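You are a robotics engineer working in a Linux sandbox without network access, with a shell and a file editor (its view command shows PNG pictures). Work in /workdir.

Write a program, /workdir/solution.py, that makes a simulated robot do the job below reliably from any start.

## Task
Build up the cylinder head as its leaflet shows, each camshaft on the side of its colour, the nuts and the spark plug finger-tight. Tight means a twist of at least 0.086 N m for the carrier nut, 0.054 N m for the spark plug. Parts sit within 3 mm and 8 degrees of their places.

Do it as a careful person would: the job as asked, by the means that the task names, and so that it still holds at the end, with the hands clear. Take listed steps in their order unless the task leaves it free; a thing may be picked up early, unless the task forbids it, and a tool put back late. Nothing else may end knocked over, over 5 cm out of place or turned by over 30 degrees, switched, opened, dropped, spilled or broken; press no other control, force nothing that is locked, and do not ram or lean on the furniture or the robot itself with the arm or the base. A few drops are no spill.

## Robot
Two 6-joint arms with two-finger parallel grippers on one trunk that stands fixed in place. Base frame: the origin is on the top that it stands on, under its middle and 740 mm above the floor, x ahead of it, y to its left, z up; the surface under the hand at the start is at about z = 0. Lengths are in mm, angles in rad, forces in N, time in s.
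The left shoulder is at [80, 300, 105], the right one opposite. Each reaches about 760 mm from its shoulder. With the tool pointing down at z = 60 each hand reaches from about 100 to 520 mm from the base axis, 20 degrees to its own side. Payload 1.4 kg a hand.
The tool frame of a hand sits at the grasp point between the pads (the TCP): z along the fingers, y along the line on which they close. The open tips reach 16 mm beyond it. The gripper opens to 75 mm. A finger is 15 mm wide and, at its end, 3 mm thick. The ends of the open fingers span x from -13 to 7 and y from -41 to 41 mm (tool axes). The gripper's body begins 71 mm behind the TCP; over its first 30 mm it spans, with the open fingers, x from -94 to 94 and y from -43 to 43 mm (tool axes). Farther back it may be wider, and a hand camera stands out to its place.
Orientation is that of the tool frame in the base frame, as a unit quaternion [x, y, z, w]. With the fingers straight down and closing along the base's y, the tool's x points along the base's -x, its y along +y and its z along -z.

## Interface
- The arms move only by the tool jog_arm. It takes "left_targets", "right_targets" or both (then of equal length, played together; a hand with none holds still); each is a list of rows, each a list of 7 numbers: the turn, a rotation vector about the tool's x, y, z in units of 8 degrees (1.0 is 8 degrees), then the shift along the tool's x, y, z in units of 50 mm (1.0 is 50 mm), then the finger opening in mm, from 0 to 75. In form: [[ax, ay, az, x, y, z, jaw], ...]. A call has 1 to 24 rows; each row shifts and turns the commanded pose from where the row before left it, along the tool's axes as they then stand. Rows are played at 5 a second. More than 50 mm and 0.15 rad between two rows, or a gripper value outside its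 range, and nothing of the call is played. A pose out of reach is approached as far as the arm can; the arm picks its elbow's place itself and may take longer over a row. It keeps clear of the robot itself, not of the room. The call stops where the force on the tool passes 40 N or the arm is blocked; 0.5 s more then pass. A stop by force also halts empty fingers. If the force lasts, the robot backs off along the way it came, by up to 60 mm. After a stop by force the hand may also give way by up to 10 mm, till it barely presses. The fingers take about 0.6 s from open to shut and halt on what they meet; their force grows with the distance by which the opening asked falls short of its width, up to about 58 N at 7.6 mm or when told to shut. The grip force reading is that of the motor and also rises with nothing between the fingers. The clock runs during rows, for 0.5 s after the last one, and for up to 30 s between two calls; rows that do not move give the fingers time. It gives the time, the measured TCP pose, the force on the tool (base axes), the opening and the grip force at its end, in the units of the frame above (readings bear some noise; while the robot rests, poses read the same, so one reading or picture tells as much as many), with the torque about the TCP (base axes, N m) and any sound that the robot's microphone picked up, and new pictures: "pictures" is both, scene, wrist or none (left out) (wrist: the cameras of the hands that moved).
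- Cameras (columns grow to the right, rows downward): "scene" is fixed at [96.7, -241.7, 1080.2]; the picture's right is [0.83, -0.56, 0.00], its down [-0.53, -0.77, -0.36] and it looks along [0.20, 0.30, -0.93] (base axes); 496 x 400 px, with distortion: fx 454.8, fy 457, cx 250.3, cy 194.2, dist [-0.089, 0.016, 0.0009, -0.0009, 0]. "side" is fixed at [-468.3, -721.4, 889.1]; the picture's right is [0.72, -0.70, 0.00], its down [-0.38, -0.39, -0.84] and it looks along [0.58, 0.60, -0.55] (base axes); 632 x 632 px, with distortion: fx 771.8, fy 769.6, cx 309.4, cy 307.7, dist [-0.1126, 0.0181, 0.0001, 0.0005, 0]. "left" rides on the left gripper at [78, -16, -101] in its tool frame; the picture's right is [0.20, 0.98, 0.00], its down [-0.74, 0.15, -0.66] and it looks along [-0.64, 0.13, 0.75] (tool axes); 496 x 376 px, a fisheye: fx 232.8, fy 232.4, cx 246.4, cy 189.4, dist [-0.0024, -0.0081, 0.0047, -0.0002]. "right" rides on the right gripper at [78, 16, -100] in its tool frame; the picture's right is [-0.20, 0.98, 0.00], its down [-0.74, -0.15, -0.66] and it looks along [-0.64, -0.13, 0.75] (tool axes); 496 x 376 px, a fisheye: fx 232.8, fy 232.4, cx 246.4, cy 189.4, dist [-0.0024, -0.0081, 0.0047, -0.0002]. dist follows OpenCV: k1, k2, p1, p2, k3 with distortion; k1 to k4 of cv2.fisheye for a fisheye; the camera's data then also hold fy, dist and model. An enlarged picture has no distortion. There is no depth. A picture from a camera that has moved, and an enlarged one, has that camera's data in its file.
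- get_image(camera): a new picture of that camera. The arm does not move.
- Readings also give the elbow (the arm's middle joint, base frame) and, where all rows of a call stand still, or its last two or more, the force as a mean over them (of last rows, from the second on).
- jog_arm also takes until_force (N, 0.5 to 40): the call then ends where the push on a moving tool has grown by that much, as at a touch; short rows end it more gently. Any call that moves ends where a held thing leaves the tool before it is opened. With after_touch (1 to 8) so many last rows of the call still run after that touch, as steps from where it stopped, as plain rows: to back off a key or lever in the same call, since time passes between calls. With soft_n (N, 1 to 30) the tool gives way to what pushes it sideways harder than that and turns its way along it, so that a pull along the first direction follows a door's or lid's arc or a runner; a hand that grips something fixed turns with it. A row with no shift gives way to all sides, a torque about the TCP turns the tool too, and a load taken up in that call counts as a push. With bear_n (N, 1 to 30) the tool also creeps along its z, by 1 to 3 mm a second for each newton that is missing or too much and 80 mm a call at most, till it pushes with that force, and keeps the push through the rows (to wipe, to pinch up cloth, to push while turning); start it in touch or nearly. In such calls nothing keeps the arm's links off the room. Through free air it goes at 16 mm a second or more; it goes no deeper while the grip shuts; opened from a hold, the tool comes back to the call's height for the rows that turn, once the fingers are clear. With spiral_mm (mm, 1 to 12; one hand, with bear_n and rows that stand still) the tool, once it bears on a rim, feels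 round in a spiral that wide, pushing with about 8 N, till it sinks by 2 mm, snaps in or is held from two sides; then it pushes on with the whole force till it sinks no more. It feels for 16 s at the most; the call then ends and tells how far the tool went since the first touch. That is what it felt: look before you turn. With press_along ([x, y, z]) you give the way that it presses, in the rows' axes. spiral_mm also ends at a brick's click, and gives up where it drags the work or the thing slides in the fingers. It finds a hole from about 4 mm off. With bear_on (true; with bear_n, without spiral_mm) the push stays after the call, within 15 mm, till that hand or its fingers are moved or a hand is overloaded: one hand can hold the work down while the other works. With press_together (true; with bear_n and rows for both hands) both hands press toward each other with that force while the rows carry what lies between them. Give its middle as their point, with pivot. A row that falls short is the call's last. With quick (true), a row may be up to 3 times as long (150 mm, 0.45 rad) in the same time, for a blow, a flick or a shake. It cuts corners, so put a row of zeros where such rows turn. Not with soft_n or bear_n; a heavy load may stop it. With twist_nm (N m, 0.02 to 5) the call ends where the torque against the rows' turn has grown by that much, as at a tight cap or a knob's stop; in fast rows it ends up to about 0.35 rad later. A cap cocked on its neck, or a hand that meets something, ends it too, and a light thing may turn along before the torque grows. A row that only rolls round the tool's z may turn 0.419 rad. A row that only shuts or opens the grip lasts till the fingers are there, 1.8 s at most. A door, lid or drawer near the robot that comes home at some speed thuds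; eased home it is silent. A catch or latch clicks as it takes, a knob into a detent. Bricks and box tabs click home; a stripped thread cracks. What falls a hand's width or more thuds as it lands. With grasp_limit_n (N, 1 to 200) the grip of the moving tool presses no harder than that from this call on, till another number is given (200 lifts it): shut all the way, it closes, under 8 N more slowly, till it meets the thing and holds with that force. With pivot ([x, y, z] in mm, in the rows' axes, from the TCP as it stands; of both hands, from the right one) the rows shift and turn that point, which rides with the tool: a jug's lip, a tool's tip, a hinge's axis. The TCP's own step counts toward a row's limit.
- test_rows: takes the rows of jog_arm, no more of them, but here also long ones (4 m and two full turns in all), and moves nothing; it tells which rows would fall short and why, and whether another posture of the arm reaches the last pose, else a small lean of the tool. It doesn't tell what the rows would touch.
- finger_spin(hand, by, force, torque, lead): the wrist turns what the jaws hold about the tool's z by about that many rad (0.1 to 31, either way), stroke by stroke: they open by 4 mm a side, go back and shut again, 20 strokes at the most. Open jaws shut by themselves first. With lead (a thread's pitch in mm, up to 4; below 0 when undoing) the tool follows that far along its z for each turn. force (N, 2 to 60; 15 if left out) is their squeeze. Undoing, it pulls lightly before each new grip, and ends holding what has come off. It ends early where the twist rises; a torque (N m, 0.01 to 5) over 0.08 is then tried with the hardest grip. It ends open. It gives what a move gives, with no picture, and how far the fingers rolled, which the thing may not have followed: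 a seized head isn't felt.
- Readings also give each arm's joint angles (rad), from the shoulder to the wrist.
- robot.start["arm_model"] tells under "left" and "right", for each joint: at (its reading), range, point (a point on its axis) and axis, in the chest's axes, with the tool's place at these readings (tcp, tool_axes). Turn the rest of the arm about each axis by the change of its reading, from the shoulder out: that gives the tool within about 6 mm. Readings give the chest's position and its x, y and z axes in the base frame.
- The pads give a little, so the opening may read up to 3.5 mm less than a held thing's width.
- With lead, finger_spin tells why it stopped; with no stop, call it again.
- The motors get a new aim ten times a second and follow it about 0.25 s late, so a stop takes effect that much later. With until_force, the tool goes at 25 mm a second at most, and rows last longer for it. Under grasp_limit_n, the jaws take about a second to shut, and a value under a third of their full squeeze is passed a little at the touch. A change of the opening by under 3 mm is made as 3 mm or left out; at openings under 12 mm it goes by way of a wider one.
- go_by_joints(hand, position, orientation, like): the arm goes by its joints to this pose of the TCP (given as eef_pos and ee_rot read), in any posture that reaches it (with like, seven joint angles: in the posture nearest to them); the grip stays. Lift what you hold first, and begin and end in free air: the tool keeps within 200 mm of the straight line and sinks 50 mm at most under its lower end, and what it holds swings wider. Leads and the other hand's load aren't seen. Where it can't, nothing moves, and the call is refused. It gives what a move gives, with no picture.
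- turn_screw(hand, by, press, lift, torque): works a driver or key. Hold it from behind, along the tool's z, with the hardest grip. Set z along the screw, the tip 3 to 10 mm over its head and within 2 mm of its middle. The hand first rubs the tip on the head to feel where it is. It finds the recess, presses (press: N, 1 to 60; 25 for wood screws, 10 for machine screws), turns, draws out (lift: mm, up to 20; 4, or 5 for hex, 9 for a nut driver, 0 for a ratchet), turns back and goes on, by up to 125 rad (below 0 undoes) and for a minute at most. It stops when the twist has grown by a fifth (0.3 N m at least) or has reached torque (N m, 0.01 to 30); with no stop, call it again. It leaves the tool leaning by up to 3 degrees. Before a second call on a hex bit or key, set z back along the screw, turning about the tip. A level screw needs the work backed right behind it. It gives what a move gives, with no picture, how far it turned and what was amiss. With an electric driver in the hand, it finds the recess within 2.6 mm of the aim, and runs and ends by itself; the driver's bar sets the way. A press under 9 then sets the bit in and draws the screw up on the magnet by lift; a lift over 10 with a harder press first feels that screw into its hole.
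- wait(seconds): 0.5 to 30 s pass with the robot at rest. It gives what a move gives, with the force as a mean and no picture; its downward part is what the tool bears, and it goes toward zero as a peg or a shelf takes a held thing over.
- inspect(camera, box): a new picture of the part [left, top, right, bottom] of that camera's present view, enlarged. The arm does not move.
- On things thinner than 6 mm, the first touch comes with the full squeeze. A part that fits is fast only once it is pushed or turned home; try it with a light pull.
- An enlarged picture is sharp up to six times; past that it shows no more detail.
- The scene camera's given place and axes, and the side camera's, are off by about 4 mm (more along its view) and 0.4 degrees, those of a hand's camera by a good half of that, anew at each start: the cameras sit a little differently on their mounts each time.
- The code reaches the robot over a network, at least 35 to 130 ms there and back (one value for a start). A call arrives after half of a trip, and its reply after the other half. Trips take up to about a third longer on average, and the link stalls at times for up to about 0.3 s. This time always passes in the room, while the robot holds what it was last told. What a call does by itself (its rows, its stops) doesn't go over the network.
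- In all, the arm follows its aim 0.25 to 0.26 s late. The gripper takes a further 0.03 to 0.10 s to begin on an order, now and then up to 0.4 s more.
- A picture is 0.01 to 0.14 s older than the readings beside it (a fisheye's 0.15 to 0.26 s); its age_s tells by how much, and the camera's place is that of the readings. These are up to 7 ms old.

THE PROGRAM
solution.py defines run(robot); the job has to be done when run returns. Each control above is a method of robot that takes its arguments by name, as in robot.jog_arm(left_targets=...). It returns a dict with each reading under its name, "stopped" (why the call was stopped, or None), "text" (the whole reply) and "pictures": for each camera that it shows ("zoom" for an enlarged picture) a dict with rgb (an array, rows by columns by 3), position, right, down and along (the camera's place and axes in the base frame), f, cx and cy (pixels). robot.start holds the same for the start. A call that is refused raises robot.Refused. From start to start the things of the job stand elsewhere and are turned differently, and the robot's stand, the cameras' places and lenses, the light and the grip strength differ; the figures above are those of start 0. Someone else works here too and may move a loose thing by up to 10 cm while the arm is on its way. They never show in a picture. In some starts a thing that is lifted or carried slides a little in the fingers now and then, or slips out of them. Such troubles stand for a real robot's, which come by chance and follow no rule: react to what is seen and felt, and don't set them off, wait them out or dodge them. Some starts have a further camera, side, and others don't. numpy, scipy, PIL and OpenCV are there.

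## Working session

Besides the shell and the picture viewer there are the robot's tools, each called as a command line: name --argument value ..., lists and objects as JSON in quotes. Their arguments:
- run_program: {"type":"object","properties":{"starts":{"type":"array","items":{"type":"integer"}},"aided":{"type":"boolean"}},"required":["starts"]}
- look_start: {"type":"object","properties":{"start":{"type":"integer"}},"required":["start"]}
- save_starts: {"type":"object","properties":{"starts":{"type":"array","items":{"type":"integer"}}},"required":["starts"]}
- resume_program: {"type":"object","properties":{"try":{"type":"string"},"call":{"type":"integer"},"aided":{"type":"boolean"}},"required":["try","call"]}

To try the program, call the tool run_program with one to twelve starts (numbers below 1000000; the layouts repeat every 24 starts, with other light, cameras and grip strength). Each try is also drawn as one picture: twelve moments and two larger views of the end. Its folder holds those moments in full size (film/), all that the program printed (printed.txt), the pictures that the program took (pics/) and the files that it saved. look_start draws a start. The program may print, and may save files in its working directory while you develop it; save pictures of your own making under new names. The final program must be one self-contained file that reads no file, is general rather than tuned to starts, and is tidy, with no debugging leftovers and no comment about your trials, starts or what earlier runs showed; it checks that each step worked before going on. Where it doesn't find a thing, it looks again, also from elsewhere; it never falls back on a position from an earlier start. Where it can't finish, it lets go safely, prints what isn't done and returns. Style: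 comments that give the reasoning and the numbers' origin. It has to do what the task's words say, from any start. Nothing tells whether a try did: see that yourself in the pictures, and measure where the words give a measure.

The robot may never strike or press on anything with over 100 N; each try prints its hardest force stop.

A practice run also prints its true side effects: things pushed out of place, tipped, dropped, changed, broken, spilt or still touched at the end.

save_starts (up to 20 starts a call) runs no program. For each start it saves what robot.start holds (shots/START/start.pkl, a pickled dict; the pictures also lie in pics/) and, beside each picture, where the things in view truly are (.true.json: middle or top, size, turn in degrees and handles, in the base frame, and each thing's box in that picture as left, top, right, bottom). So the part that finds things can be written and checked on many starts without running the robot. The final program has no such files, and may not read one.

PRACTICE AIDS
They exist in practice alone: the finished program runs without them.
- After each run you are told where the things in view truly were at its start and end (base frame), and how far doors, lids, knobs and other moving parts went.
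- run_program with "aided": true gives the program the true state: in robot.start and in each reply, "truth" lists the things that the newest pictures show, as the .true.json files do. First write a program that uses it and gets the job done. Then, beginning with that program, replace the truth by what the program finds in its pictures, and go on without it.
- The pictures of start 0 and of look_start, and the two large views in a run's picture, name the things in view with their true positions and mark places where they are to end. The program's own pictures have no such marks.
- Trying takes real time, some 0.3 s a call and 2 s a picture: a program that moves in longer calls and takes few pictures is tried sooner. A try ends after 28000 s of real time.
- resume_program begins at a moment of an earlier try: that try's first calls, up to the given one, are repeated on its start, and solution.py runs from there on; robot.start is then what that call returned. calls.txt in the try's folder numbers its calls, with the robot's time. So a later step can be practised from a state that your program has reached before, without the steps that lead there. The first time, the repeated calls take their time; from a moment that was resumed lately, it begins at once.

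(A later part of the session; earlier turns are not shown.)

```bash
cd /workdir; cat src/60_survey.py src/65_world.py src/75_closeup.py
```

```text
# ---------------------------------------------------------------------------
# Finding things.
# ---------------------------------------------------------------------------
HEAD = head_shape()
# The head is bolted to its bench, so the bench's fittings are given in the head's frame: its
# top, the mat of the gearbox kit beside it, and the foot of that kit's leaflet.
BENCH_LOW, BENCH_HIGH = np.array([-400, -460]), np.array([330, 315])
MAT = (-158, -900), (128, -313)
OTHER_LEAFLET = shift(201, -640), 265


def leaflet_shape(half_width):
    """An A3 card that leans back by 30 degrees on its prop. Origin under the middle of its lower edge."""
    s = Shape(8.0)
    s.line(*[(x, y, z) for x, y, z in ((0, -210, 2), (0, 210, 2), (148.5, 210, 259), (148.5, -210, 259), (0, -210, 2))])
    s.solids.append(Solid([(x, y, z) for y in (-half_width, half_width) for x, z in ((0, 0), (156, 270), (165, 0))]))
    return s


class Bench:
    """The free part of the bench top, and what stands round it."""

    def __init__(self, head, leaflet):
        self.head = head
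        # A leaflet that was not made out is taken to fill all the room that there is for it.
        self.leaflets = [(leaflet, 216) if leaflet is not None else (head @ shift(195, 22), 280),
                         (head @ OTHER_LEAFLET[0], OTHER_LEAFLET[1])]
        mat = Shape(10.0)
        for inset, top in ((0, 13), (14, 36), (100, 55)):     # the mat's rim, and the parts laid out on it
            mat.box((*np.add(MAT[0], inset), 0), (*np.subtract(MAT[1], inset), top))
        mat.box((-60, -640, 0), (60, -480, 200))  # the gearbox shaft that stands on it
        self.fittings = [(mat, head)] + [(leaflet_shape(half), T) for T, half in self.leaflets]
        self.blocks = [Solid(apply(T, solid.corners)) for shape, T in self.fittings for solid in shape.solids]

    def free(self, points, margin=0.0):
        """Whether points are over the free bench top or the head's plate, at least margin inside."""
        xy = apply(inv(self.head), points)[..., :2]
        free = np.minimum(xy - BENCH_LOW, BENCH_HIGH - xy).min(axis=-1) > margin
        taken = [(self.head, *MAT), (self.head, (-68, -60), (68, 60))]
        for T, low, high in taken + [(T, (4, -half + 10), (165, half - 10)) for T, half in self.leaflets]:
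            xy = apply(inv(T), points)[..., :2]
            free &= np.maximum(low - xy, xy - high).max(axis=-1) > margin
        return free


class FixedCamera:
    def __init__(self, robot, name):
        self.robot, self.name = robot, name
        self.camera = camera_pose(robot.start["pictures"][name])

    def look(self, point, radius):
        picture = enlarge(self.robot, self.name, self.camera, point, radius)
        return picture and View(picture, self.camera)


def grid(xs, ys, z=0.0):
    return np.stack([*np.meshgrid(xs, ys, indexing="ij"), np.full((len(xs), len(ys)), z)], axis=-1)


def blueness(rgb):
    """From -1 for pure red to 1 for pure blue; the 30 quiets the grain in the dark."""
    rgb = np.asarray(rgb, float)
    return (rgb[..., 2] - rgb[..., 0]) / (rgb[..., 2] + rgb[..., 0] + 30)


def redness(rgb):
    """Red against green, for the wood has nearly as little blue in it as red paint has."""
    rgb = np.asarray(rgb, float)
    return (rgb[..., 0] - rgb[..., 1]) / (rgb[..., 0] + rgb[..., 1] + 30)


def yellowness(rgb):
    rgb = np.asarray(rgb, float)
    return (rgb[..., 1] - rgb[..., 2]) / (rgb[..., 1] + rgb[..., 2] + 30)


# Where a part is coloured, and for each colour its measure and the least that this has to be.
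PAINT = {CAMSHAFT: ([(x, y, z) for y, radius in ((-3, 5), (3, 5), (73, 19)) for x, z in polygon(radius, 12)],
                    (("blue", blueness, 0.12), ("red", redness, 0.22))),
         DOWEL: ([(x, y, z) for z in (6, 12, 18) for x, y in polygon(2.5, 6)], (("brass", yellowness, 0.2),))}


def colour_of(view, kind, T):
    """The colour that a part has in a view, if it is one that its kind comes in."""
    marks, colours = PAINT[kind]
    marks = apply(T, marks)
    marks = marks[view.inside(view.project(marks))]
    for colour, measure, least in colours:
        if len(marks): log("  paint", kind.name, T[:3, 3].round(), colour, np.percentile(view.colours(marks, measure), 60))  # DEV
        if len(marks) and (view.colours(marks, measure) > least).mean() > 0.4:
            return colour
    return None


def blue_places(eye):
    """Where within the arms' reach a camera sees something like the head's blue base plate."""
    picture = eye.robot.get_image(camera=eye.name)["pictures"][eye.name]
    points = grid(np.arange(100, 701, 5), np.arange(-750, 751, 5), PLATE_TOP)
    pixels = raw_pixels(picture, apply(inv(eye.camera), points)).astype(np.float32)
    blue = np.clip(blueness(cv2.remap(picture["rgb"], pixels, None, cv2.INTER_LINEAR)) - 0.15, 0, 0.15)
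    # Only the plate's border shows: between squares of about 195 and 115 mm.
    score = cv2.boxFilter(blue, -1, (39, 39), normalize=False) - cv2.boxFilter(blue, -1, (23, 23), normalize=False)
    middle = np.array(score.shape) // 2
    return [points[tuple(middle + offset[::-1])]
            for value, offset in peaks(cv2.GaussianBlur(score, (0, 0), 3).astype(np.float32), 3, 20) if value > 1]


def label_balance(view, head):
    """Above 0 where the label on the head's +x side is the bluer one."""
    return sum(a * view.colours(apply(head, grid(a * np.arange(61, 70, 2), np.arange(-22, 23, 4), DECK_TOP)),
                                blueness).mean() for a in SIGNS)


def spot_head(eye):
    """The head's pose as one camera sees it, or None."""
    for place in blue_places(eye):
        view = eye.look(place + (0, 0, 50), 190)
        if view is None:
            continue
        guesses = [shift(*place[:2]) @ rot_z(a * DEG) for a in range(-88, 92, 4)]
        support, head, _ = search(view, HEAD, guesses, 70, lambda T: doubt(T, [15, 15, 0.1, 0.002, 0.002, 0.06]),
                                  HEAD_MIDDLE)[0]
        log("head", eye.name, support, head[:2, 3], heading(head) / DEG, label_balance(view, head))  # DEV
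        if support > 0.45:
            return head if label_balance(view, head) > 0 else head @ rot_z(np.pi)
    return None


def spot_leaflet(eye, head):
    """The pose of the head's leaflet, which stands somewhere behind it, or None."""
    view = eye.look(apply(head, (275, 30, 130)), 330)
    if view is None:
        return None
    guesses = [head @ shift(205, y) @ rot_z(a * DEG) for y in (0, 80) for a in range(-6, 7, 3)]
    support, T, _ = search(view, leaflet_shape(200), guesses, 70,
                           lambda T: doubt(T, [15, 15, 0.1, 0.002, 0.002, 0.05]), (70, 0, 130))[0]
    show(view, [(leaflet_shape(200), T)], "leaflet")  # DEV
    log("leaflet", view.support(leaflet_shape(200), T, 2.0), (inv(head) @ T)[:3, 3], heading(T) / DEG)  # DEV
    return T if view.support(leaflet_shape(200), T, 2.0)[0] > 0.5 else None


def tiles(eye, points, radius):
    """Middles of as few enlarged pictures of this radius as show all of some points that are in view."""
    lens = eye.robot.start["pictures"][eye.name]
    points = points[in_sight(eye.robot, eye.name, eye.camera, points, 4)]
    local = apply(inv(eye.camera), points)
    pixels = raw_pixels(lens, local)
    # The pictures overlap, so that a thing on a border is whole in one of them.
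    spans = 0.85 * radius * lens["f"] / norm(local)
    covers = np.abs(pixels[:, None] - pixels).max(axis=2, initial=0) < spans[:, None]
    left, middles = np.ones(len(points), bool), []
    while left.any():
        # Points that few pictures can show count for more, or they would be left for pictures of their own.
        best = np.argmax(covers[:, left] @ (1.0 / covers[:, left].sum(axis=0)) ** 2)
        middles.append(points[best])
        left &= ~covers[best]
    return middles


def lying_doubt(T, kind, sideways, height, tilt, turn):
    """Covariance of a part that lies somewhere, turning about its middle."""
    return doubt(T, [sideways, sideways, height, tilt, tilt, turn], shift(*apply(T, kind.middle)))


def likely_poses(view, kind, rests):
    """Poses at which a part, lying in one of some ways, fits a masked view best, the best first."""
    found = []
    # Within about 5 degrees of a line of sight a thing looks the same, so a template is slid no farther.
    cells = np.ceil(view.size / view.f / (0.3 if kind.long else 0.18)).astype(int)
    span = view.size / cells
    for cell in itertools.product(*map(range, cells)):
        pixel = (np.array(cell) + 0.5) * span
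        (x0, y0), (x1, y1) = (pixel - span / 2).astype(int), (pixel + span / 2).astype(int)
        if view.mask[y0:y1, x0:x1].mean() < 0.03:
            continue
        scale = view.scale(view.on_plane(pixel, 0))
        spread = int(np.clip(round(scale * (3.0 if kind.long else 0.8)), 1, 3))
        guesses = []
        for T, period in rests:
            headings = np.linspace(0, period, 1 + int(period * kind.radius * scale / (3 * spread)), endpoint=False)
            place = shift(*view.on_plane(pixel, apply(T, kind.middle)[2])[:2])
            guesses += [place @ rot_z(a) @ T for a in headings]
        scores = np.array([view.slide(kind.outline, T, int(span.max() / 2) + 2, spread) for T in guesses])
        for value, offset in peaks(scores.max(axis=0), 4, int(6 * scale) + 1):
            x, y = offset + scores.shape[1] // 2
            T = guesses[np.argmax(scores[:, y, x])]
            middle = apply(T, kind.middle)
            if value > 0.15:
                found.append((value, shift(*(view.on_plane(pixel + offset, middle[2]) - middle)) @ T))
    return [T for _, T in sorted(found, key=lambda f: -f[0])]


def sweep(view, kind, guesses, bench):
    """The parts of a kind that a view shows at or near some poses."""
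    eye, parts, tried = view.camera[:3, 3], [], []
    for T in guesses:
        middle = apply(T, kind.middle)
        nearer = (eye - middle) * PLATE_TOP / (eye - middle)[2]
        if not kind.long and kind is not PLUG and np.abs(apply(inv(bench.head), middle + nearer)[:2]).max() < PLATE_HALF:
            T, middle = shift(*nearer) @ T, middle + nearer         # it stands on the head's plate
        if len(tried) > 2 * kind.count + 3 + len(RACK_SLOTS) * (kind is CAMSHAFT):
            break
        # What is made of the edges of a larger thing lies behind or inside that thing.
        if (not bench.free(middle) or any(norm(middle - other) < 6 for other in tried)
                or not kind.long and not view.unhidden(middle[None])[0]):
            continue
        tried.append(middle)
        loose = (6.0, 0.08) if kind is CAMSHAFT else (0.1, 0.002)
        T, _ = fit([view], kind.outline, T, lying_doubt(T, kind, 4, *loose, 0.15),
                   (5, 4, 3, 2, 1.5, 1) if kind.long else (1.5, 1, 0.7))
        support, count = view.support(kind.outline, T, 0.6)
        share = count / len(kind.outline.edges(apply(inv(T), eye))[0])
        if support > kind.least and share > 0.55:
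            parts.append(Part(kind, T, support * share, colour_of(view, kind, T) if kind in PAINT else None))
    return [part for part in parts if part.colour or kind not in PAINT]


class World:
    """What is known of the bench: the head, and the parts, loose or seated."""

    def __init__(self, bench, arms):
        self.bench, self.head, self.parts = bench, bench.head, []
        self.trunk = Shape(8.0)                   # the arms' feet, and the mast, which leans back
        self.trunk.prism(np.eye(4), 56, 0, 60)
        self.trunk.prism(rot_y(-11 * DEG), 40, 0, 500)
        for arm in arms:
            self.trunk.prism(shift(*arm.base[:2]), 44, 0, 150)
        # Places where a part may lie, and how likely each is to hold one that has not been seen.
        places = grid(np.arange(-300, 321, 20), np.arange(-360, 321, 20), PLATE_TOP + 1).reshape(-1, 3)
        places = apply(self.head, places[HEAD.distance(places) > 0.5])
        self.places = places[bench.free(places, -8) & (self.trunk.distance(places) > 5) & (places[:, 0] > 20)]
        self.chances = np.ones(len(self.places))
        self.failures = []                        # poses of a tool at which a step went wrong

    def space(self, without=None):
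        things = [Thing(HEAD, self.head), Thing(self.trunk, np.eye(4))] + [p for p in self.parts if p is not without]
        return Space(things, self.bench.blocks)

    def screens(self, without=None, head=True):
        fixed = self.bench.fittings + [(self.trunk, np.eye(4))] + [(HEAD, self.head)] * head
        return fixed + [(p.shape, p.pose) for p in self.parts if p is not without]

    def loose(self, kind, colour=None):
        return [p for p in self.parts if p.kind is kind and colour in (None, p.colour) and not p.seated]

    def lacks(self, kind, colour=None):
        known = [p.colour for p in self.parts if p.kind is kind]
        return len(known) < kind.count and not (kind is CAMSHAFT and colour in known)

    def on_head(self, point):
        x, y, z = apply(inv(self.head), point)
        return max(abs(x), abs(y)) < PLATE_HALF and z > DECK_TOP

    def lose(self, part, point):
        """Strike off a part that is not where it was thought. Pushed or dropped, it has seldom gone far."""
        # The plug is only found by its stand, which may have been moved with it.
        self.parts = [p for p in self.parts if p is not part and not (part.kind is PLUG and p.kind is STAND)]
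        self.chances = 0.05 + np.exp(-0.5 * (norm(self.places[:, :2] - point[:2]) / 90) ** 2)

    def fits_in(self, part):
        """Whether a part that was just seen stands clear of all that is known, and so is not one of them."""
        return all(other.shape.distance(apply(inv(other.pose), part.middle[None]))[0] > 3
                   and (other.kind is not part.kind or norm(other.middle - part.middle) > 14) for other in self.parts)

    def guesses(self, masked, kind):
        if kind is PLUG:
            # From above it is just some rings; but it can only stand in one of the stand's bosses.
            # A stand that is partly hidden may have been placed a boss too far.
            return [stand.pose @ shift(x, 0, 11) for stand in self.loose(STAND) for x in (0, -38, 38, -76, 76)]
        slots = [rack.pose @ slot for rack in self.loose(RACK) for slot in RACK_SLOTS] * (kind is CAMSHAFT)
        return slots + likely_poses(masked[int(kind.long)], kind, kind.rests[:1])

    def survey(self, views):
        """Add the missing parts that some views show. Large things come first, for they hide small ones."""
        own = [view.screens for view in views]
        masked = {}
        for view, screens in zip(views, own):
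            view.screens = screens + self.screens()
            masked[view] = [view.masked(shrink, lambda points: self.bench.free(points, -30)) for shrink in (1, 2)]
            seen = view.inside(view.project(self.places), 20) & view.unhidden(self.places)
            # At under 1.5 pixels to the millimetre, small parts are more and more often overlooked.
            self.chances[seen] *= np.interp(view.scale(self.places[seen]), (0.5, 1.5), (0.9, 0.15))
        for kind in filter(self.lacks, KINDS):
            found = []
            for view, screens in zip(views, own):
                view.screens = screens + self.screens()
                found += sweep(view, kind, self.guesses(masked[view], kind), self.bench)
            for part in sorted(found, key=lambda p: -p.merit):
                if self.lacks(kind, part.colour) and self.fits_in(part):
                    self.parts.append(part)
                    log(" found", kind.name, part.colour or "", part.middle.round(), part.merit)  # DEV
                elif self.fits_in(part): log(" spare", kind.name, part.colour or "", part.middle.round(), part.merit)  # DEV
            self.rest_camshafts()

    def rest_camshafts(self):
        """From afar a camshaft's height hardly shows; one that seems to lie in the rest's V-blocks does."""
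        for part, rack, slot in itertools.product(self.loose(CAMSHAFT), self.loose(RACK), RACK_SLOTS):
            T = rack.pose @ slot
            if not part.tries and norm((T - part.pose)[:2, 3]) < 25 and T[:3, 1] @ part.pose[:3, 1] > 0.97:
                part.pose = T

    def discount(self, places):
        """Places that were tried for count for less, even if they were not seen, so that the search moves on."""
        self.chances[norm(self.places[:, None] - places).min(axis=1) < 1] *= 0.6

    def likeliest(self):
        """The places round the one where a missing part most likely lies, and their chances."""
        near = norm(self.places[:, None] - self.places) < 95
        chosen = near[np.argmax(near @ self.chances)]
        return self.places[chosen], self.chances[chosen]


# ---------------------------------------------------------------------------
# Close looks at one part.
# ---------------------------------------------------------------------------
def camshaft_roll(T):
    """How far a camshaft's noses are rolled away from straight up."""
    return math.atan2(-T[2, 0], T[2, 2])


def best_of(view, shape, poses, covariance, reaches, count):
    """Of a row of poses, fit those that a view bears out better than their neighbours; the best (support, pose)."""
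    scores = np.array([view.support(shape, T, 0.55)[0] for T in poses])
    tops = np.flatnonzero((scores >= np.roll(scores, 1)) & (scores >= np.roll(scores, -1)))
    fits = [fit([view], shape, poses[k], covariance(poses[k]), reaches)[0] for k in tops[np.argsort(-scores[tops])[:count]]]
    log("   best", [(round(camshaft_roll(P) / DEG), round(view.support(shape, P)[0], 2)) for P in fits]) if count > 4 else 0  # DEV
    return max(((view.support(shape, T)[0], T) for T in fits), key=lambda f: f[0])


def locate(view, kind, T, reach, height, tilt):
    """A part within reach of where it is thought to lie, turned any way: its support and pose.

    height and tilt are how far these may be off.
    """
    # A round part shows no turn; a nut's is sought in steps, a long part's is known to a few degrees.
    turn = 0.2 if kind is NUT else 0.05 if kind.long else 1e-3

    def covariance(P):
        roll = np.diag([0, 0, 0, 0, 0.2 ** 2 * (kind is CAMSHAFT), 0])
        return lying_doubt(P, kind, 4, height, tilt, turn) + roll

    centre = shift(*apply(T, kind.middle))
    guesses = [centre @ rot_z(a * DEG) @ inv(centre) @ T for a in ((0, -3, 3) if kind.long and reach > 6 else (0,))]
    if kind is NUT:
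        guesses = [T @ rot_z(a * DEG) for a in range(-24, 25, 12)]
    if kind is CAMSHAFT:
        if reach > 6 and apply(T, kind.middle)[2] < 29:       # its plain end may lie on something
            sprocket = shift(*apply(T, (0, 73, 0))) @ turn_onto(EX, unit(np.cross(T[:3, 1], EZ)))
            guesses += [sprocket @ rot_x(-4.5 * DEG) @ inv(sprocket) @ P for P in guesses]
        axis = search(view, CAMSHAFT_ANY_ROLL, guesses, reach, covariance, kind.middle)[0][1]
        return best_of(view, kind.shape, [axis @ rot_y(a * DEG) for a in range(0, 360, 2)], covariance,
                       (1.5, 1, 0.6, 0.4, 0.3), 10)
    return search(view, kind.shape, guesses, reach, covariance, kind.middle)[0][:2]


def locate_held(arm):
    """The held part's support, its pose in the tool frame, and the support of the pose that it had.

    Between flat pads it can only slide along them and tip about the line on which they close.
    A picture hardly tells how far off it is, so a slide straight down is believed most readily.
    """
    kind, tool = arm.part.kind, arm.pose
    expected, across = tool @ arm.hold, tool[:3, 1]
    view = arm.look(apply(expected, kind.middle), kind.radius + 10)
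    view.screens = view.screens[:1]
    down = unit(across * across[2] - EZ)
    pads = pose(np.c_[np.cross(across, down), across, down], apply(tool, (0, 0, 10)))
    own = np.diag([0, 0, 0, 0, 0.01 * (kind is CAMSHAFT), 0.01 * (kind is NUT)])
    # A lobe's nose may be on either side of the middle, and a long part shows its slant well.
    aside, slant = (1.0, 0.02) if kind.long else (0.3, 0.005)

    def covariance(sideways, tip):
        return lambda T: doubt(T, [sideways, aside, 3, slant, tip, slant], pads) + own

    slid = [shift(*down * length) @ expected for length in np.arange(-5, 10, 0.5)]
    support, T = best_of(view, kind.shape, slid, covariance(0.6, 0.015), (1.5, 1.0)[:2 * kind.long] + (0.8, 0.6, 0.4, 0.3), 4)
    tipped = [pads @ rot_y(a * DEG) @ inv(pads) @ expected for a in (0, -5, 5)]
    other = search(view, kind.shape, tipped, 9, covariance(2, 0.06), kind.middle, False, 6)[0]
    log("   loose", support, other[0], to_step(inv(T) @ other[1]) * [1, 1, 1, 57, 57, 57])  # DEV
    if other[0] > support + 0.08:
        support, T = other[:2]
    show(view, [(kind.shape, T)], f"held {support:.2f}", kind.name, expected, tool)  # DEV
    return support, inv(tool) @ T, view.support(kind.shape, expected)[0]


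def offset(part, seat):
    """A part's shift from a seat, in the seat's axes, and its angle to it."""
    rel = inv(seat) @ part.pose
    if part.kind.long:
        return rel[:3, 3], min(norm(to_step(rel @ turn)[3:]) for turn in part.kind.turns)
    return rel[:3, 3], angle_between(rel[:3, 2], EZ)
```

```bash
cd /workdir; cat src/00_head.py src/10_geometry.py src/20_shape.py src/25_models.py
```

```text
"""Build up the cylinder head."""
import itertools
import math
from collections import Counter
from contextlib import suppress
from functools import cached_property, lru_cache

import cv2
import numpy as np
from scipy.optimize import least_squares
from scipy.spatial import ConvexHull
from scipy.spatial.transform import Rotation

# ---------------------------------------------------------------------------
# Geometry. Poses are 4 x 4 matrices, lengths mm, angles rad.
# ---------------------------------------------------------------------------
DEG = np.pi / 180
EX, EY, EZ = np.eye(3)


def pose(rot=None, pos=(0, 0, 0)):
    T = np.eye(4)
    if rot is not None:
        T[:3, :3] = rot
    T[:3, 3] = pos
    return T


def shift(x=0.0, y=0.0, z=0.0):
    return pose(None, (x, y, z))


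def rot_x(a):
    c, s = np.cos(a), np.sin(a)
    return np.array([[1, 0, 0, 0], [0, c, -s, 0], [0, s, c, 0], [0, 0, 0, 1.0]])


def rot_y(a):
    c, s = np.cos(a), np.sin(a)
    return np.array([[c, 0, s, 0], [0, 1, 0, 0], [-s, 0, c, 0], [0, 0, 0, 1.0]])


def rot_z(a):
    c, s = np.cos(a), np.sin(a)
    return np.array([[c, -s, 0, 0], [s, c, 0, 0], [0, 0, 1, 0], [0, 0, 0, 1.0]])


def inv(T):
    return pose(T[:3, :3].T, -T[:3, :3].T @ T[:3, 3])


def apply(T, points):
    return np.asarray(points, float) @ T[:3, :3].T + T[:3, 3]


def from_step(step):
    """Pose of a step given as (shift, rotation vector)."""
    return pose(cv2.Rodrigues(np.array(step[3:], float))[0], step[:3])


def to_step(T):
    return np.r_[T[:3, 3], Rotation.from_matrix(T[:3, :3]).as_rotvec()]


def norm(v):
    return np.linalg.norm(v, axis=-1)


def unit(v):
    v = np.asarray(v, float)
    return v / (norm(v)[..., None] + 1e-12)


def wrap(a, period=2 * np.pi):
    return (a + period / 2) % period - period / 2


def angle_between(a, b):
    return np.arctan2(norm(np.cross(a, b)), np.dot(a, b))


def turn_onto(a, b):
    """The least turn that takes direction a to direction b."""
    return from_step(np.r_[0, 0, 0, unit(np.cross(a, b)) * angle_between(a, b)])


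def heading(T):
    return np.arctan2(T[1, 0], T[0, 0])


# ---------------------------------------------------------------------------
# Shapes: the edges that a camera sees of a thing, and convex solids that
# serve both to hide edges and to keep the hand clear of it.
# ---------------------------------------------------------------------------
def polygon(radius, sides, turn=0.0):
    a = turn + np.arange(sides) * 2 * np.pi / sides
    return radius * np.c_[np.cos(a), np.sin(a)]


class Solid:
    """The convex hull of some corners."""

    def __init__(self, corners):
        self.corners = np.asarray(corners, float)
        hull = ConvexHull(self.corners)
        planes = np.unique(hull.equations.round(6), axis=0)
        self.normals, self.offsets = planes[:, :3], planes[:, 3]
        self.triangles = self.corners[hull.simplices]
        self.low, self.high = self.corners.min(axis=0), self.corners.max(axis=0)

    def skin(self, spacing):
        """Points all over the surface, no farther apart than spacing."""
        points = []
        for a, b, c in self.triangles:
            n = int(np.ceil(max(norm(b - a), norm(c - a), norm(c - b)) / spacing))
            i, j = np.tril_indices(n + 1)
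            points.append(a + np.outer(i / n, b - a) + np.outer(j / n, c - b))
        return np.vstack(points)

    def distance(self, points):
        """How far points lie outside (a lower bound beyond corners); < 0 inside."""
        return (points @ self.normals.T + self.offsets).max(axis=1)

    def hides(self, eye, points, grow):
        """Whether the solid, grown by so much, stands between eye and points."""
        start = self.normals @ eye + self.offsets - grow
        slope = (points - eye) @ self.normals.T
        at = -start / np.where(np.abs(slope) < 1e-9, 1e-9, slope)
        enter = np.where(slope < 0, at, 0).max(axis=1)
        leave = np.where(slope >= 0, at, 1).min(axis=1)
        return np.maximum(enter, 0) < np.minimum(leave, 1)


class Shape:
    """Edge samples (points with tangents), round walls and solids of one thing."""

    def __init__(self, spacing):
        self.spacing = spacing
        self.points, self.tangents = np.zeros((0, 3)), np.zeros((0, 3))
        self.walls, self.solids = [], []

    def _add(self, points, tangents):
        self.points = np.vstack([self.points, points])
        self.tangents = np.vstack([self.tangents, np.broadcast_to(tangents, points.shape)])

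    def _fractions(self, length, least=1):
        n = max(least, int(round(round(length, 0) / self.spacing)))
        return (np.arange(n)[:, None] + 0.5) / n

    def line(self, *corners):
        for a, b in zip(np.array(corners[:-1], float), np.array(corners[1:], float)):
            self._add(a + (b - a) * self._fractions(norm(b - a)), unit(b - a))

    def arc(self, T, radius, start=0.0, end=2 * np.pi):
        """Part of a circle round the z axis of T."""
        a = start + (end - start) * self._fractions(radius * (end - start), 4)
        x, y = T[:3, 0], T[:3, 1]
        self._add(T[:3, 3] + radius * (np.cos(a) * x + np.sin(a) * y), np.cos(a) * y - np.sin(a) * x)

    def box(self, low, high):
        self.solids.append(Solid([(x, y, z) for x in (low[0], high[0]) for y in (low[1], high[1])
                                  for z in (low[2], high[2])]))

    def prism(self, T, radius, z0, z1, sides=12):
        self.solids.append(Solid(apply(T, [(x, y, z) for x, y in polygon(radius, sides) for z in (z0, z1)])))

    def cylinder(self, T, radius, z0, z1, rims=(True, True)):
        """A cylinder round the z axis of T: its rims, its outline and its solid."""
        for z, shown in zip((z0, z1), rims):
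            if shown:
                self.arc(T @ shift(z=z), radius)
        heights = z0 + (z1 - z0) * self._fractions(z1 - z0)
        self.walls.append((T[:3, 3] + heights * T[:3, 2], T[:3, 2], radius))
        self.prism(T, radius, z0, z1, 16)

    def extrusion(self, T, outline, z0, z1, uprights=True):
        """A convex outline (x, y) drawn out along the z axis of T."""
        low, high = (apply(T, [(x, y, z) for x, y in outline]) for z in (z0, z1))
        for rim in (low, high):
            self.line(*rim, rim[0])
        for ends in zip(low, high) if uprights else ():
            self.line(*ends)
        self.solids.append(Solid([*low, *high]))

    def edges(self, eye):
        """The samples that can be seen from eye, given in the shape's own frame."""
        points, tangents = [self.points], [self.tangents]
        for middles, axis, radius in self.walls:
            out = eye - middles[0]
            out -= axis * (out @ axis)
            if norm(out) > 1.5 * radius:
                c = radius / norm(out)
                across = np.sqrt(1 - c * c) * np.cross(axis, unit(out))
                for side in (-1, 1):
                    points.append(middles + radius * (c * unit(out) + side * across))
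                    tangents.append(np.broadcast_to(axis, middles.shape))
        points, tangents = np.vstack(points), np.vstack(tangents)
        seen = ~self.hides(eye, points, -0.25)
        return points[seen], tangents[seen]

    def hides(self, eye, points, grow):
        hidden = np.zeros(len(points), bool)
        middle, radius = self.ball
        along = np.maximum(unit(points - eye) @ (middle - eye), 0)
        if (norm(middle - eye) ** 2 - along ** 2 < (radius + abs(grow)) ** 2).any():
            for solid in self.solids:
                hidden |= solid.hides(eye, points, grow)
        return hidden

    def distance(self, points):
        return np.min([solid.distance(points) for solid in self.solids], axis=0)

    @cached_property
    def corners(self):
        return np.vstack([solid.corners for solid in self.solids])

    @cached_property
    def ball(self):
        middle = (self.corners.min(axis=0) + self.corners.max(axis=0)) / 2
        return middle, norm(self.corners - middle).max()

    @cached_property
    def skin(self):
        """Points over the outer surface, about 1.5 spacings apart."""
        points = np.vstack([solid.skin(self.spacing) for solid in self.solids])
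        points = points[self.distance(points) > -0.3]
        points = points[np.argsort(-points[:, 2])]          # of each cell the highest is kept
        cells = np.floor(points / (1.5 * self.spacing)).astype(int)
        return np.vstack([self.corners, points[np.unique(cells, axis=0, return_index=True)[1]]])



def unhidden(screens, eye, points, grow=1.0):
    """Which points an eye sees past some (shape, pose) pairs."""
    seen = np.ones(len(points), bool)
    for shape, T in screens:
        back = inv(T)
        seen &= ~shape.hides(apply(back, eye), apply(back, points), grow)
    return seen

# ---------------------------------------------------------------------------
# The kit, measured from enlarged pictures. The head's frame lies on the table
# under the spark plug, x toward the INLET label, y toward the sprockets.
# ---------------------------------------------------------------------------
PLATE_HALF, PLATE_TOP, DECK_TOP = 88.0, 10.0, 60.0
VALVE_X, VALVE_Y, GUIDE_TOP, VALVE_TOP = 38.0, 19.0, 75.0, 79.3
BOSS_TOP = 73.0
WALL_Y, WALL_TOP = 52.0, 98.0
STUD_X, STUD_TOP = 61.0, 129.0
LOBE_BASE, LOBE_NOSE, LOBE_RISE = 13.55, 6.05, 13.9     # two radii, and how far their centres are apart
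SIGNS = (-1, 1)


def head_shape():
    s = Shape(3.0)
    s.solids.append(Solid([(a * x, b * y, z) for a in SIGNS for b in SIGNS for z in (0, PLATE_TOP)
                           for x, y in ((PLATE_HALF, 82), (82, PLATE_HALF))]))
    s.box((-73, -62, 0), (73, 62, DECK_TOP))
    s.cylinder(np.eye(4), 12.8, DECK_TOP, BOSS_TOP, (False, True))
    s.arc(shift(z=BOSS_TOP), 5.3)
    saddle = 10.35
    for a in SIGNS:
        s.line((a * PLATE_HALF, -78, 9.4), (a * PLATE_HALF, 78, 9.4))
        s.line((-78, a * PLATE_HALF, 9.4), (78, a * PLATE_HALF, 9.4))
        s.line(*[(a * x, y, DECK_TOP) for x, y in ((59, -25), (59, 25), (71, 25), (71, -25), (59, -25))])
        y0, y1 = a * WALL_Y - 8, a * WALL_Y + 8
        s.arc(shift(0, a * WALL_Y, WALL_TOP), 5.45)
        s.box((-71, y0, DECK_TOP), (71, y1, WALL_TOP - saddle))
        for x0, x1 in ((-71, -VALVE_X - saddle), (saddle - VALVE_X, VALVE_X - saddle), (VALVE_X + saddle, 71)):
            s.box((x0, y0, DECK_TOP), (x1, y1, WALL_TOP))
            s.line(*[(x, y, WALL_TOP) for x, y in ((x0, y0), (x1, y0), (x1, y1), (x0, y1), (x0, y0))])
        for b in SIGNS:
            s.prism(shift(b * 77, a * 77), 7.5, PLATE_TOP, 16, 6)
            s.cylinder(shift(b * STUD_X, a * WALL_Y), 3.85, WALL_TOP, STUD_TOP, (False, True))
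            for y in (y0, y1):
                s.arc(shift(b * VALVE_X, y, WALL_TOP) @ rot_x(np.pi / 2), saddle, np.pi, 2 * np.pi)
            valve = shift(b * VALVE_X, a * VALVE_Y)
            s.cylinder(valve, 17.3, DECK_TOP, GUIDE_TOP, (False, True))
            s.arc(valve @ shift(z=GUIDE_TOP), 13.4)
            s.cylinder(valve, 9.45, VALVE_TOP - 3, VALVE_TOP, (False, True))
    return s


def tappet_shape(spacing):
    """Origin under the open end."""
    s = Shape(spacing)
    s.cylinder(np.eye(4), 13.0, 0, 21.4)
    s.arc(shift(z=22), 12.5)
    return s


def dowel_shape(spacing):
    s = Shape(spacing)
    s.cylinder(np.eye(4), 5.0, 1.0, 22.8)
    for z in (0, 24):
        s.arc(shift(z=z), 3.8)
    s.prism(np.eye(4), 3.7, 0, 24)
    return s


def nut_shape(spacing, chamfers=True):
    """Origin under the flange, two corners of the hexagon on x. Without chamfers, one rim stands for each."""
    s = Shape(spacing)
    s.arc(shift(z=11), 4.85)
    if not chamfers:
        s.cylinder(np.eye(4), 8.1, 0, 1.6)
        s.extrusion(np.eye(4), polygon(7.4, 6), 1.6, 10.4)
        return s
    for radius, z in ((8.3, 0.3), (8.15, 1.5), (7.7, 2.0), (4.23, 10.4)):
        s.arc(shift(z=z), radius)
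    s.prism(np.eye(4), 8.2, 0, 1.5, 16)
    s.extrusion(np.eye(4), polygon(7.5, 6), 2.3, 10.4)
    top = [(x, y, 11) for x, y in polygon(6.8, 6)]
    s.line(*top, top[0])
    return s


def plug_shape(spacing):
    """Origin at the end of the thread. The hexagon may stand any way, so it has no edges here."""
    s = Shape(spacing)
    s.cylinder(np.eye(4), 4.95, 0, 12.2, (True, False))
    s.cylinder(np.eye(4), 7.5, 12.2, 21.7, (True, False))
    s.prism(np.eye(4), 9.1, 21.7, 30.5)
    s.prism(np.eye(4), 5.3, 30.5, 65)
    s.cylinder(np.eye(4), 5.3, 35, 61, (False, False))
    for z in (39.75, 41.65):                     # the green ring
        s.arc(shift(z=z), 5.42)
    s.cylinder(np.eye(4), 3.0, 65.6, 72.6, (True, False))
    s.arc(shift(z=73), 2.6)
    return s


def carrier_shape(spacing):
    """Origin under the dowel hole, x along the bar."""
    s = Shape(spacing)
    length, width, top, saddle = 69.7, 7.92, 18.0, 10.4
    s.box((-length, -width, 0), (length, width, top))
    s.line(*[(a * length, b * width, top) for a, b in ((1, 1), (1, -1), (-1, -1), (-1, 1), (1, 1))])
    s.arc(shift(z=top), 5.55)
    for a in SIGNS:
        s.arc(shift(a * STUD_X, 0, top), 4.65)
        s.line((a * length, -width, 0), (a * length, width, 0))
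        for x in (9.0, 52.4):                    # where the machined pads end
            s.line(*[(a * x, b * width, z) for b, z in ((-1, 0), (-1, top), (1, top), (1, 0))])
        for y in (-width, width):
            s.arc(shift(a * VALVE_X, y) @ rot_x(np.pi / 2), saddle, 0, np.pi)
            s.line((a * length, y, 0), (a * (VALVE_X + saddle), y, 0))
            s.line((0, y, 0), (a * (VALVE_X - saddle), y, 0))
    return s


def camshaft_shape(spacing, any_roll=False):
    """Origin midway between the journals, y toward the sprocket, z toward the lobes' noses.

    With any_roll it has only those edges that stay as it rolls about its axis.
    """
    s = Shape(spacing)
    axis = rot_x(-np.pi / 2) @ rot_z(-np.pi / 2)
    for radius, y0, y1 in ((8.1, -63.3, 70.3), (9.8, -60.7, -42.7), (8.4, -5.6, 5.9),
                           (12.35, 40.8, 42.5), (9.85, 43.4, 60.8), (12.35, 61.9, 63.6)):
        s.cylinder(axis, radius, y0, y1)
    base, nose, rise = LOBE_BASE, LOBE_NOSE, LOBE_RISE
    flank = np.arccos((base - nose) / rise)
    lobe = [(base * np.cos(a), base * np.sin(a)) for a in np.linspace(flank, 2 * np.pi - flank, 14)]
    lobe += [(rise + nose * np.cos(a), nose * np.sin(a)) for a in np.linspace(-flank, flank, 7)]
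    for y in (-VALVE_Y, VALVE_Y):
        s.cylinder(axis, base, y - 6, y + 6.3, (any_roll, any_roll))
        if not any_roll:
            s.extrusion(axis, lobe, y - 6, y + 6.3, uprights=False)
    s.prism(axis, 7.5, 75.4, 80.4)
    if any_roll:
        s.cylinder(axis, 24.0, 70.3, 75.4)
        return s
    s.prism(axis, 25.5, 70.3, 75.4, 26)
    for y in (70.3, 75.4):
        for a, b in polygon(14.8, 4, np.pi / 4):
            s.arc(axis @ shift(a, b, y), 3.9)
        for tooth, side in itertools.product(range(26), SIGNS):
            s.line(*apply(axis @ rot_z(np.pi / 2 + tooth * np.pi / 13), [(22.4, side * 1.9, y), (25.9, side * 0.5, y)]))
    bolt = apply(axis, [(a, b, 80.4) for a, b in polygon(6.9, 6, np.pi / 2)])
    s.line(*bolt, bolt[0])
    return s


def rectangle(half_x, half_y):
    return [(-half_x, -half_y), (half_x, -half_y), (half_x, half_y), (-half_x, half_y)]


def rack_shape(spacing):
    """The camshafts' rest: a plate with four V-blocks."""
    s = Shape(spacing)
    s.extrusion(np.eye(4), rectangle(66, 66), 0, 6, uprights=False)
    for a, b, c in itertools.product(SIGNS, repeat=3):
        s.extrusion(shift(a * 42, b * 52) @ rot_x(np.pi / 2),
                    [(0, 6), (c * 17, 6), (c * 17, 31), (c * 11, 31), (0, 19.5)], -6, 6)
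    return s


def stand_shape(spacing):
    """The spark plug's stand: two plates with three bosses."""
    s = Shape(spacing)
    s.extrusion(np.eye(4), rectangle(56, 19), 0, 6, uprights=False)
    s.extrusion(np.eye(4), rectangle(52, 15), 6, 11, uprights=False)
    for x in (-38, 0, 38):
        s.cylinder(shift(x), 11.6, 11, 23, (False, True))
        s.arc(shift(x, 0, 23), 5.4)
    return s


# The fingers are flat blades. Each row is a height (tool z), how far the blade reaches back
# there (tool x) and its thickness; the front edge stays at x = 6.6.
TIP_Z, BLADE_FRONT = 15.5, 6.6
TIPS = np.array([0, 0, TIP_Z])
BLADE = ((TIP_Z, -6.5, 2.4), (-10, -28.5, 6.9), (-31, -52, 15.5), (-46, -82, 22), (-62, -94, 23))


@lru_cache(maxsize=None)
def hand_shape(gap):
    """The gripper at an opening, in its tool frame."""
    s = Shape(1.5)
    for side in SIGNS:
        def place(x, out, z):
            return x, side * (gap / 2 + out), z
        for rows in zip(BLADE, BLADE[1:]):
            s.solids.append(Solid([place(x, out, z) for z, back, thick in rows
                                   for x in (back, BLADE_FRONT) for out in (0, thick)]))
        s.line(place(6.7, 2.13, 14.8), place(6.7, 6.5, -8.2))
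        s.line(place(6.7, 9.15, -17.2), place(6.7, 18.95, -39.2))
        s.line(place(-5, 0, TIP_Z), place(5, 0, TIP_Z))
        s.line(place(-6.7, 0, 14.8), place(-25.3, 0, -9.2))
    s.box((-96, -44, -101), (10, 44, -60))
    s.box((-80, -36, -260), (-8, 36, -101))
    return s


@lru_cache(maxsize=None)
def camera_solid(name):
    """The hand's camera and its stalk, which stand out on the tool's +x side."""
    y = -16 if name == "left" else 16
    cube = [(78 + a, y + b, -105 + c) for a in (-18, 18) for b in (-18, 18) for c in (-18, 18)]
    return Solid(cube + [(-20, b, c) for b in (-10, 10) for c in (-101, -125)])
```

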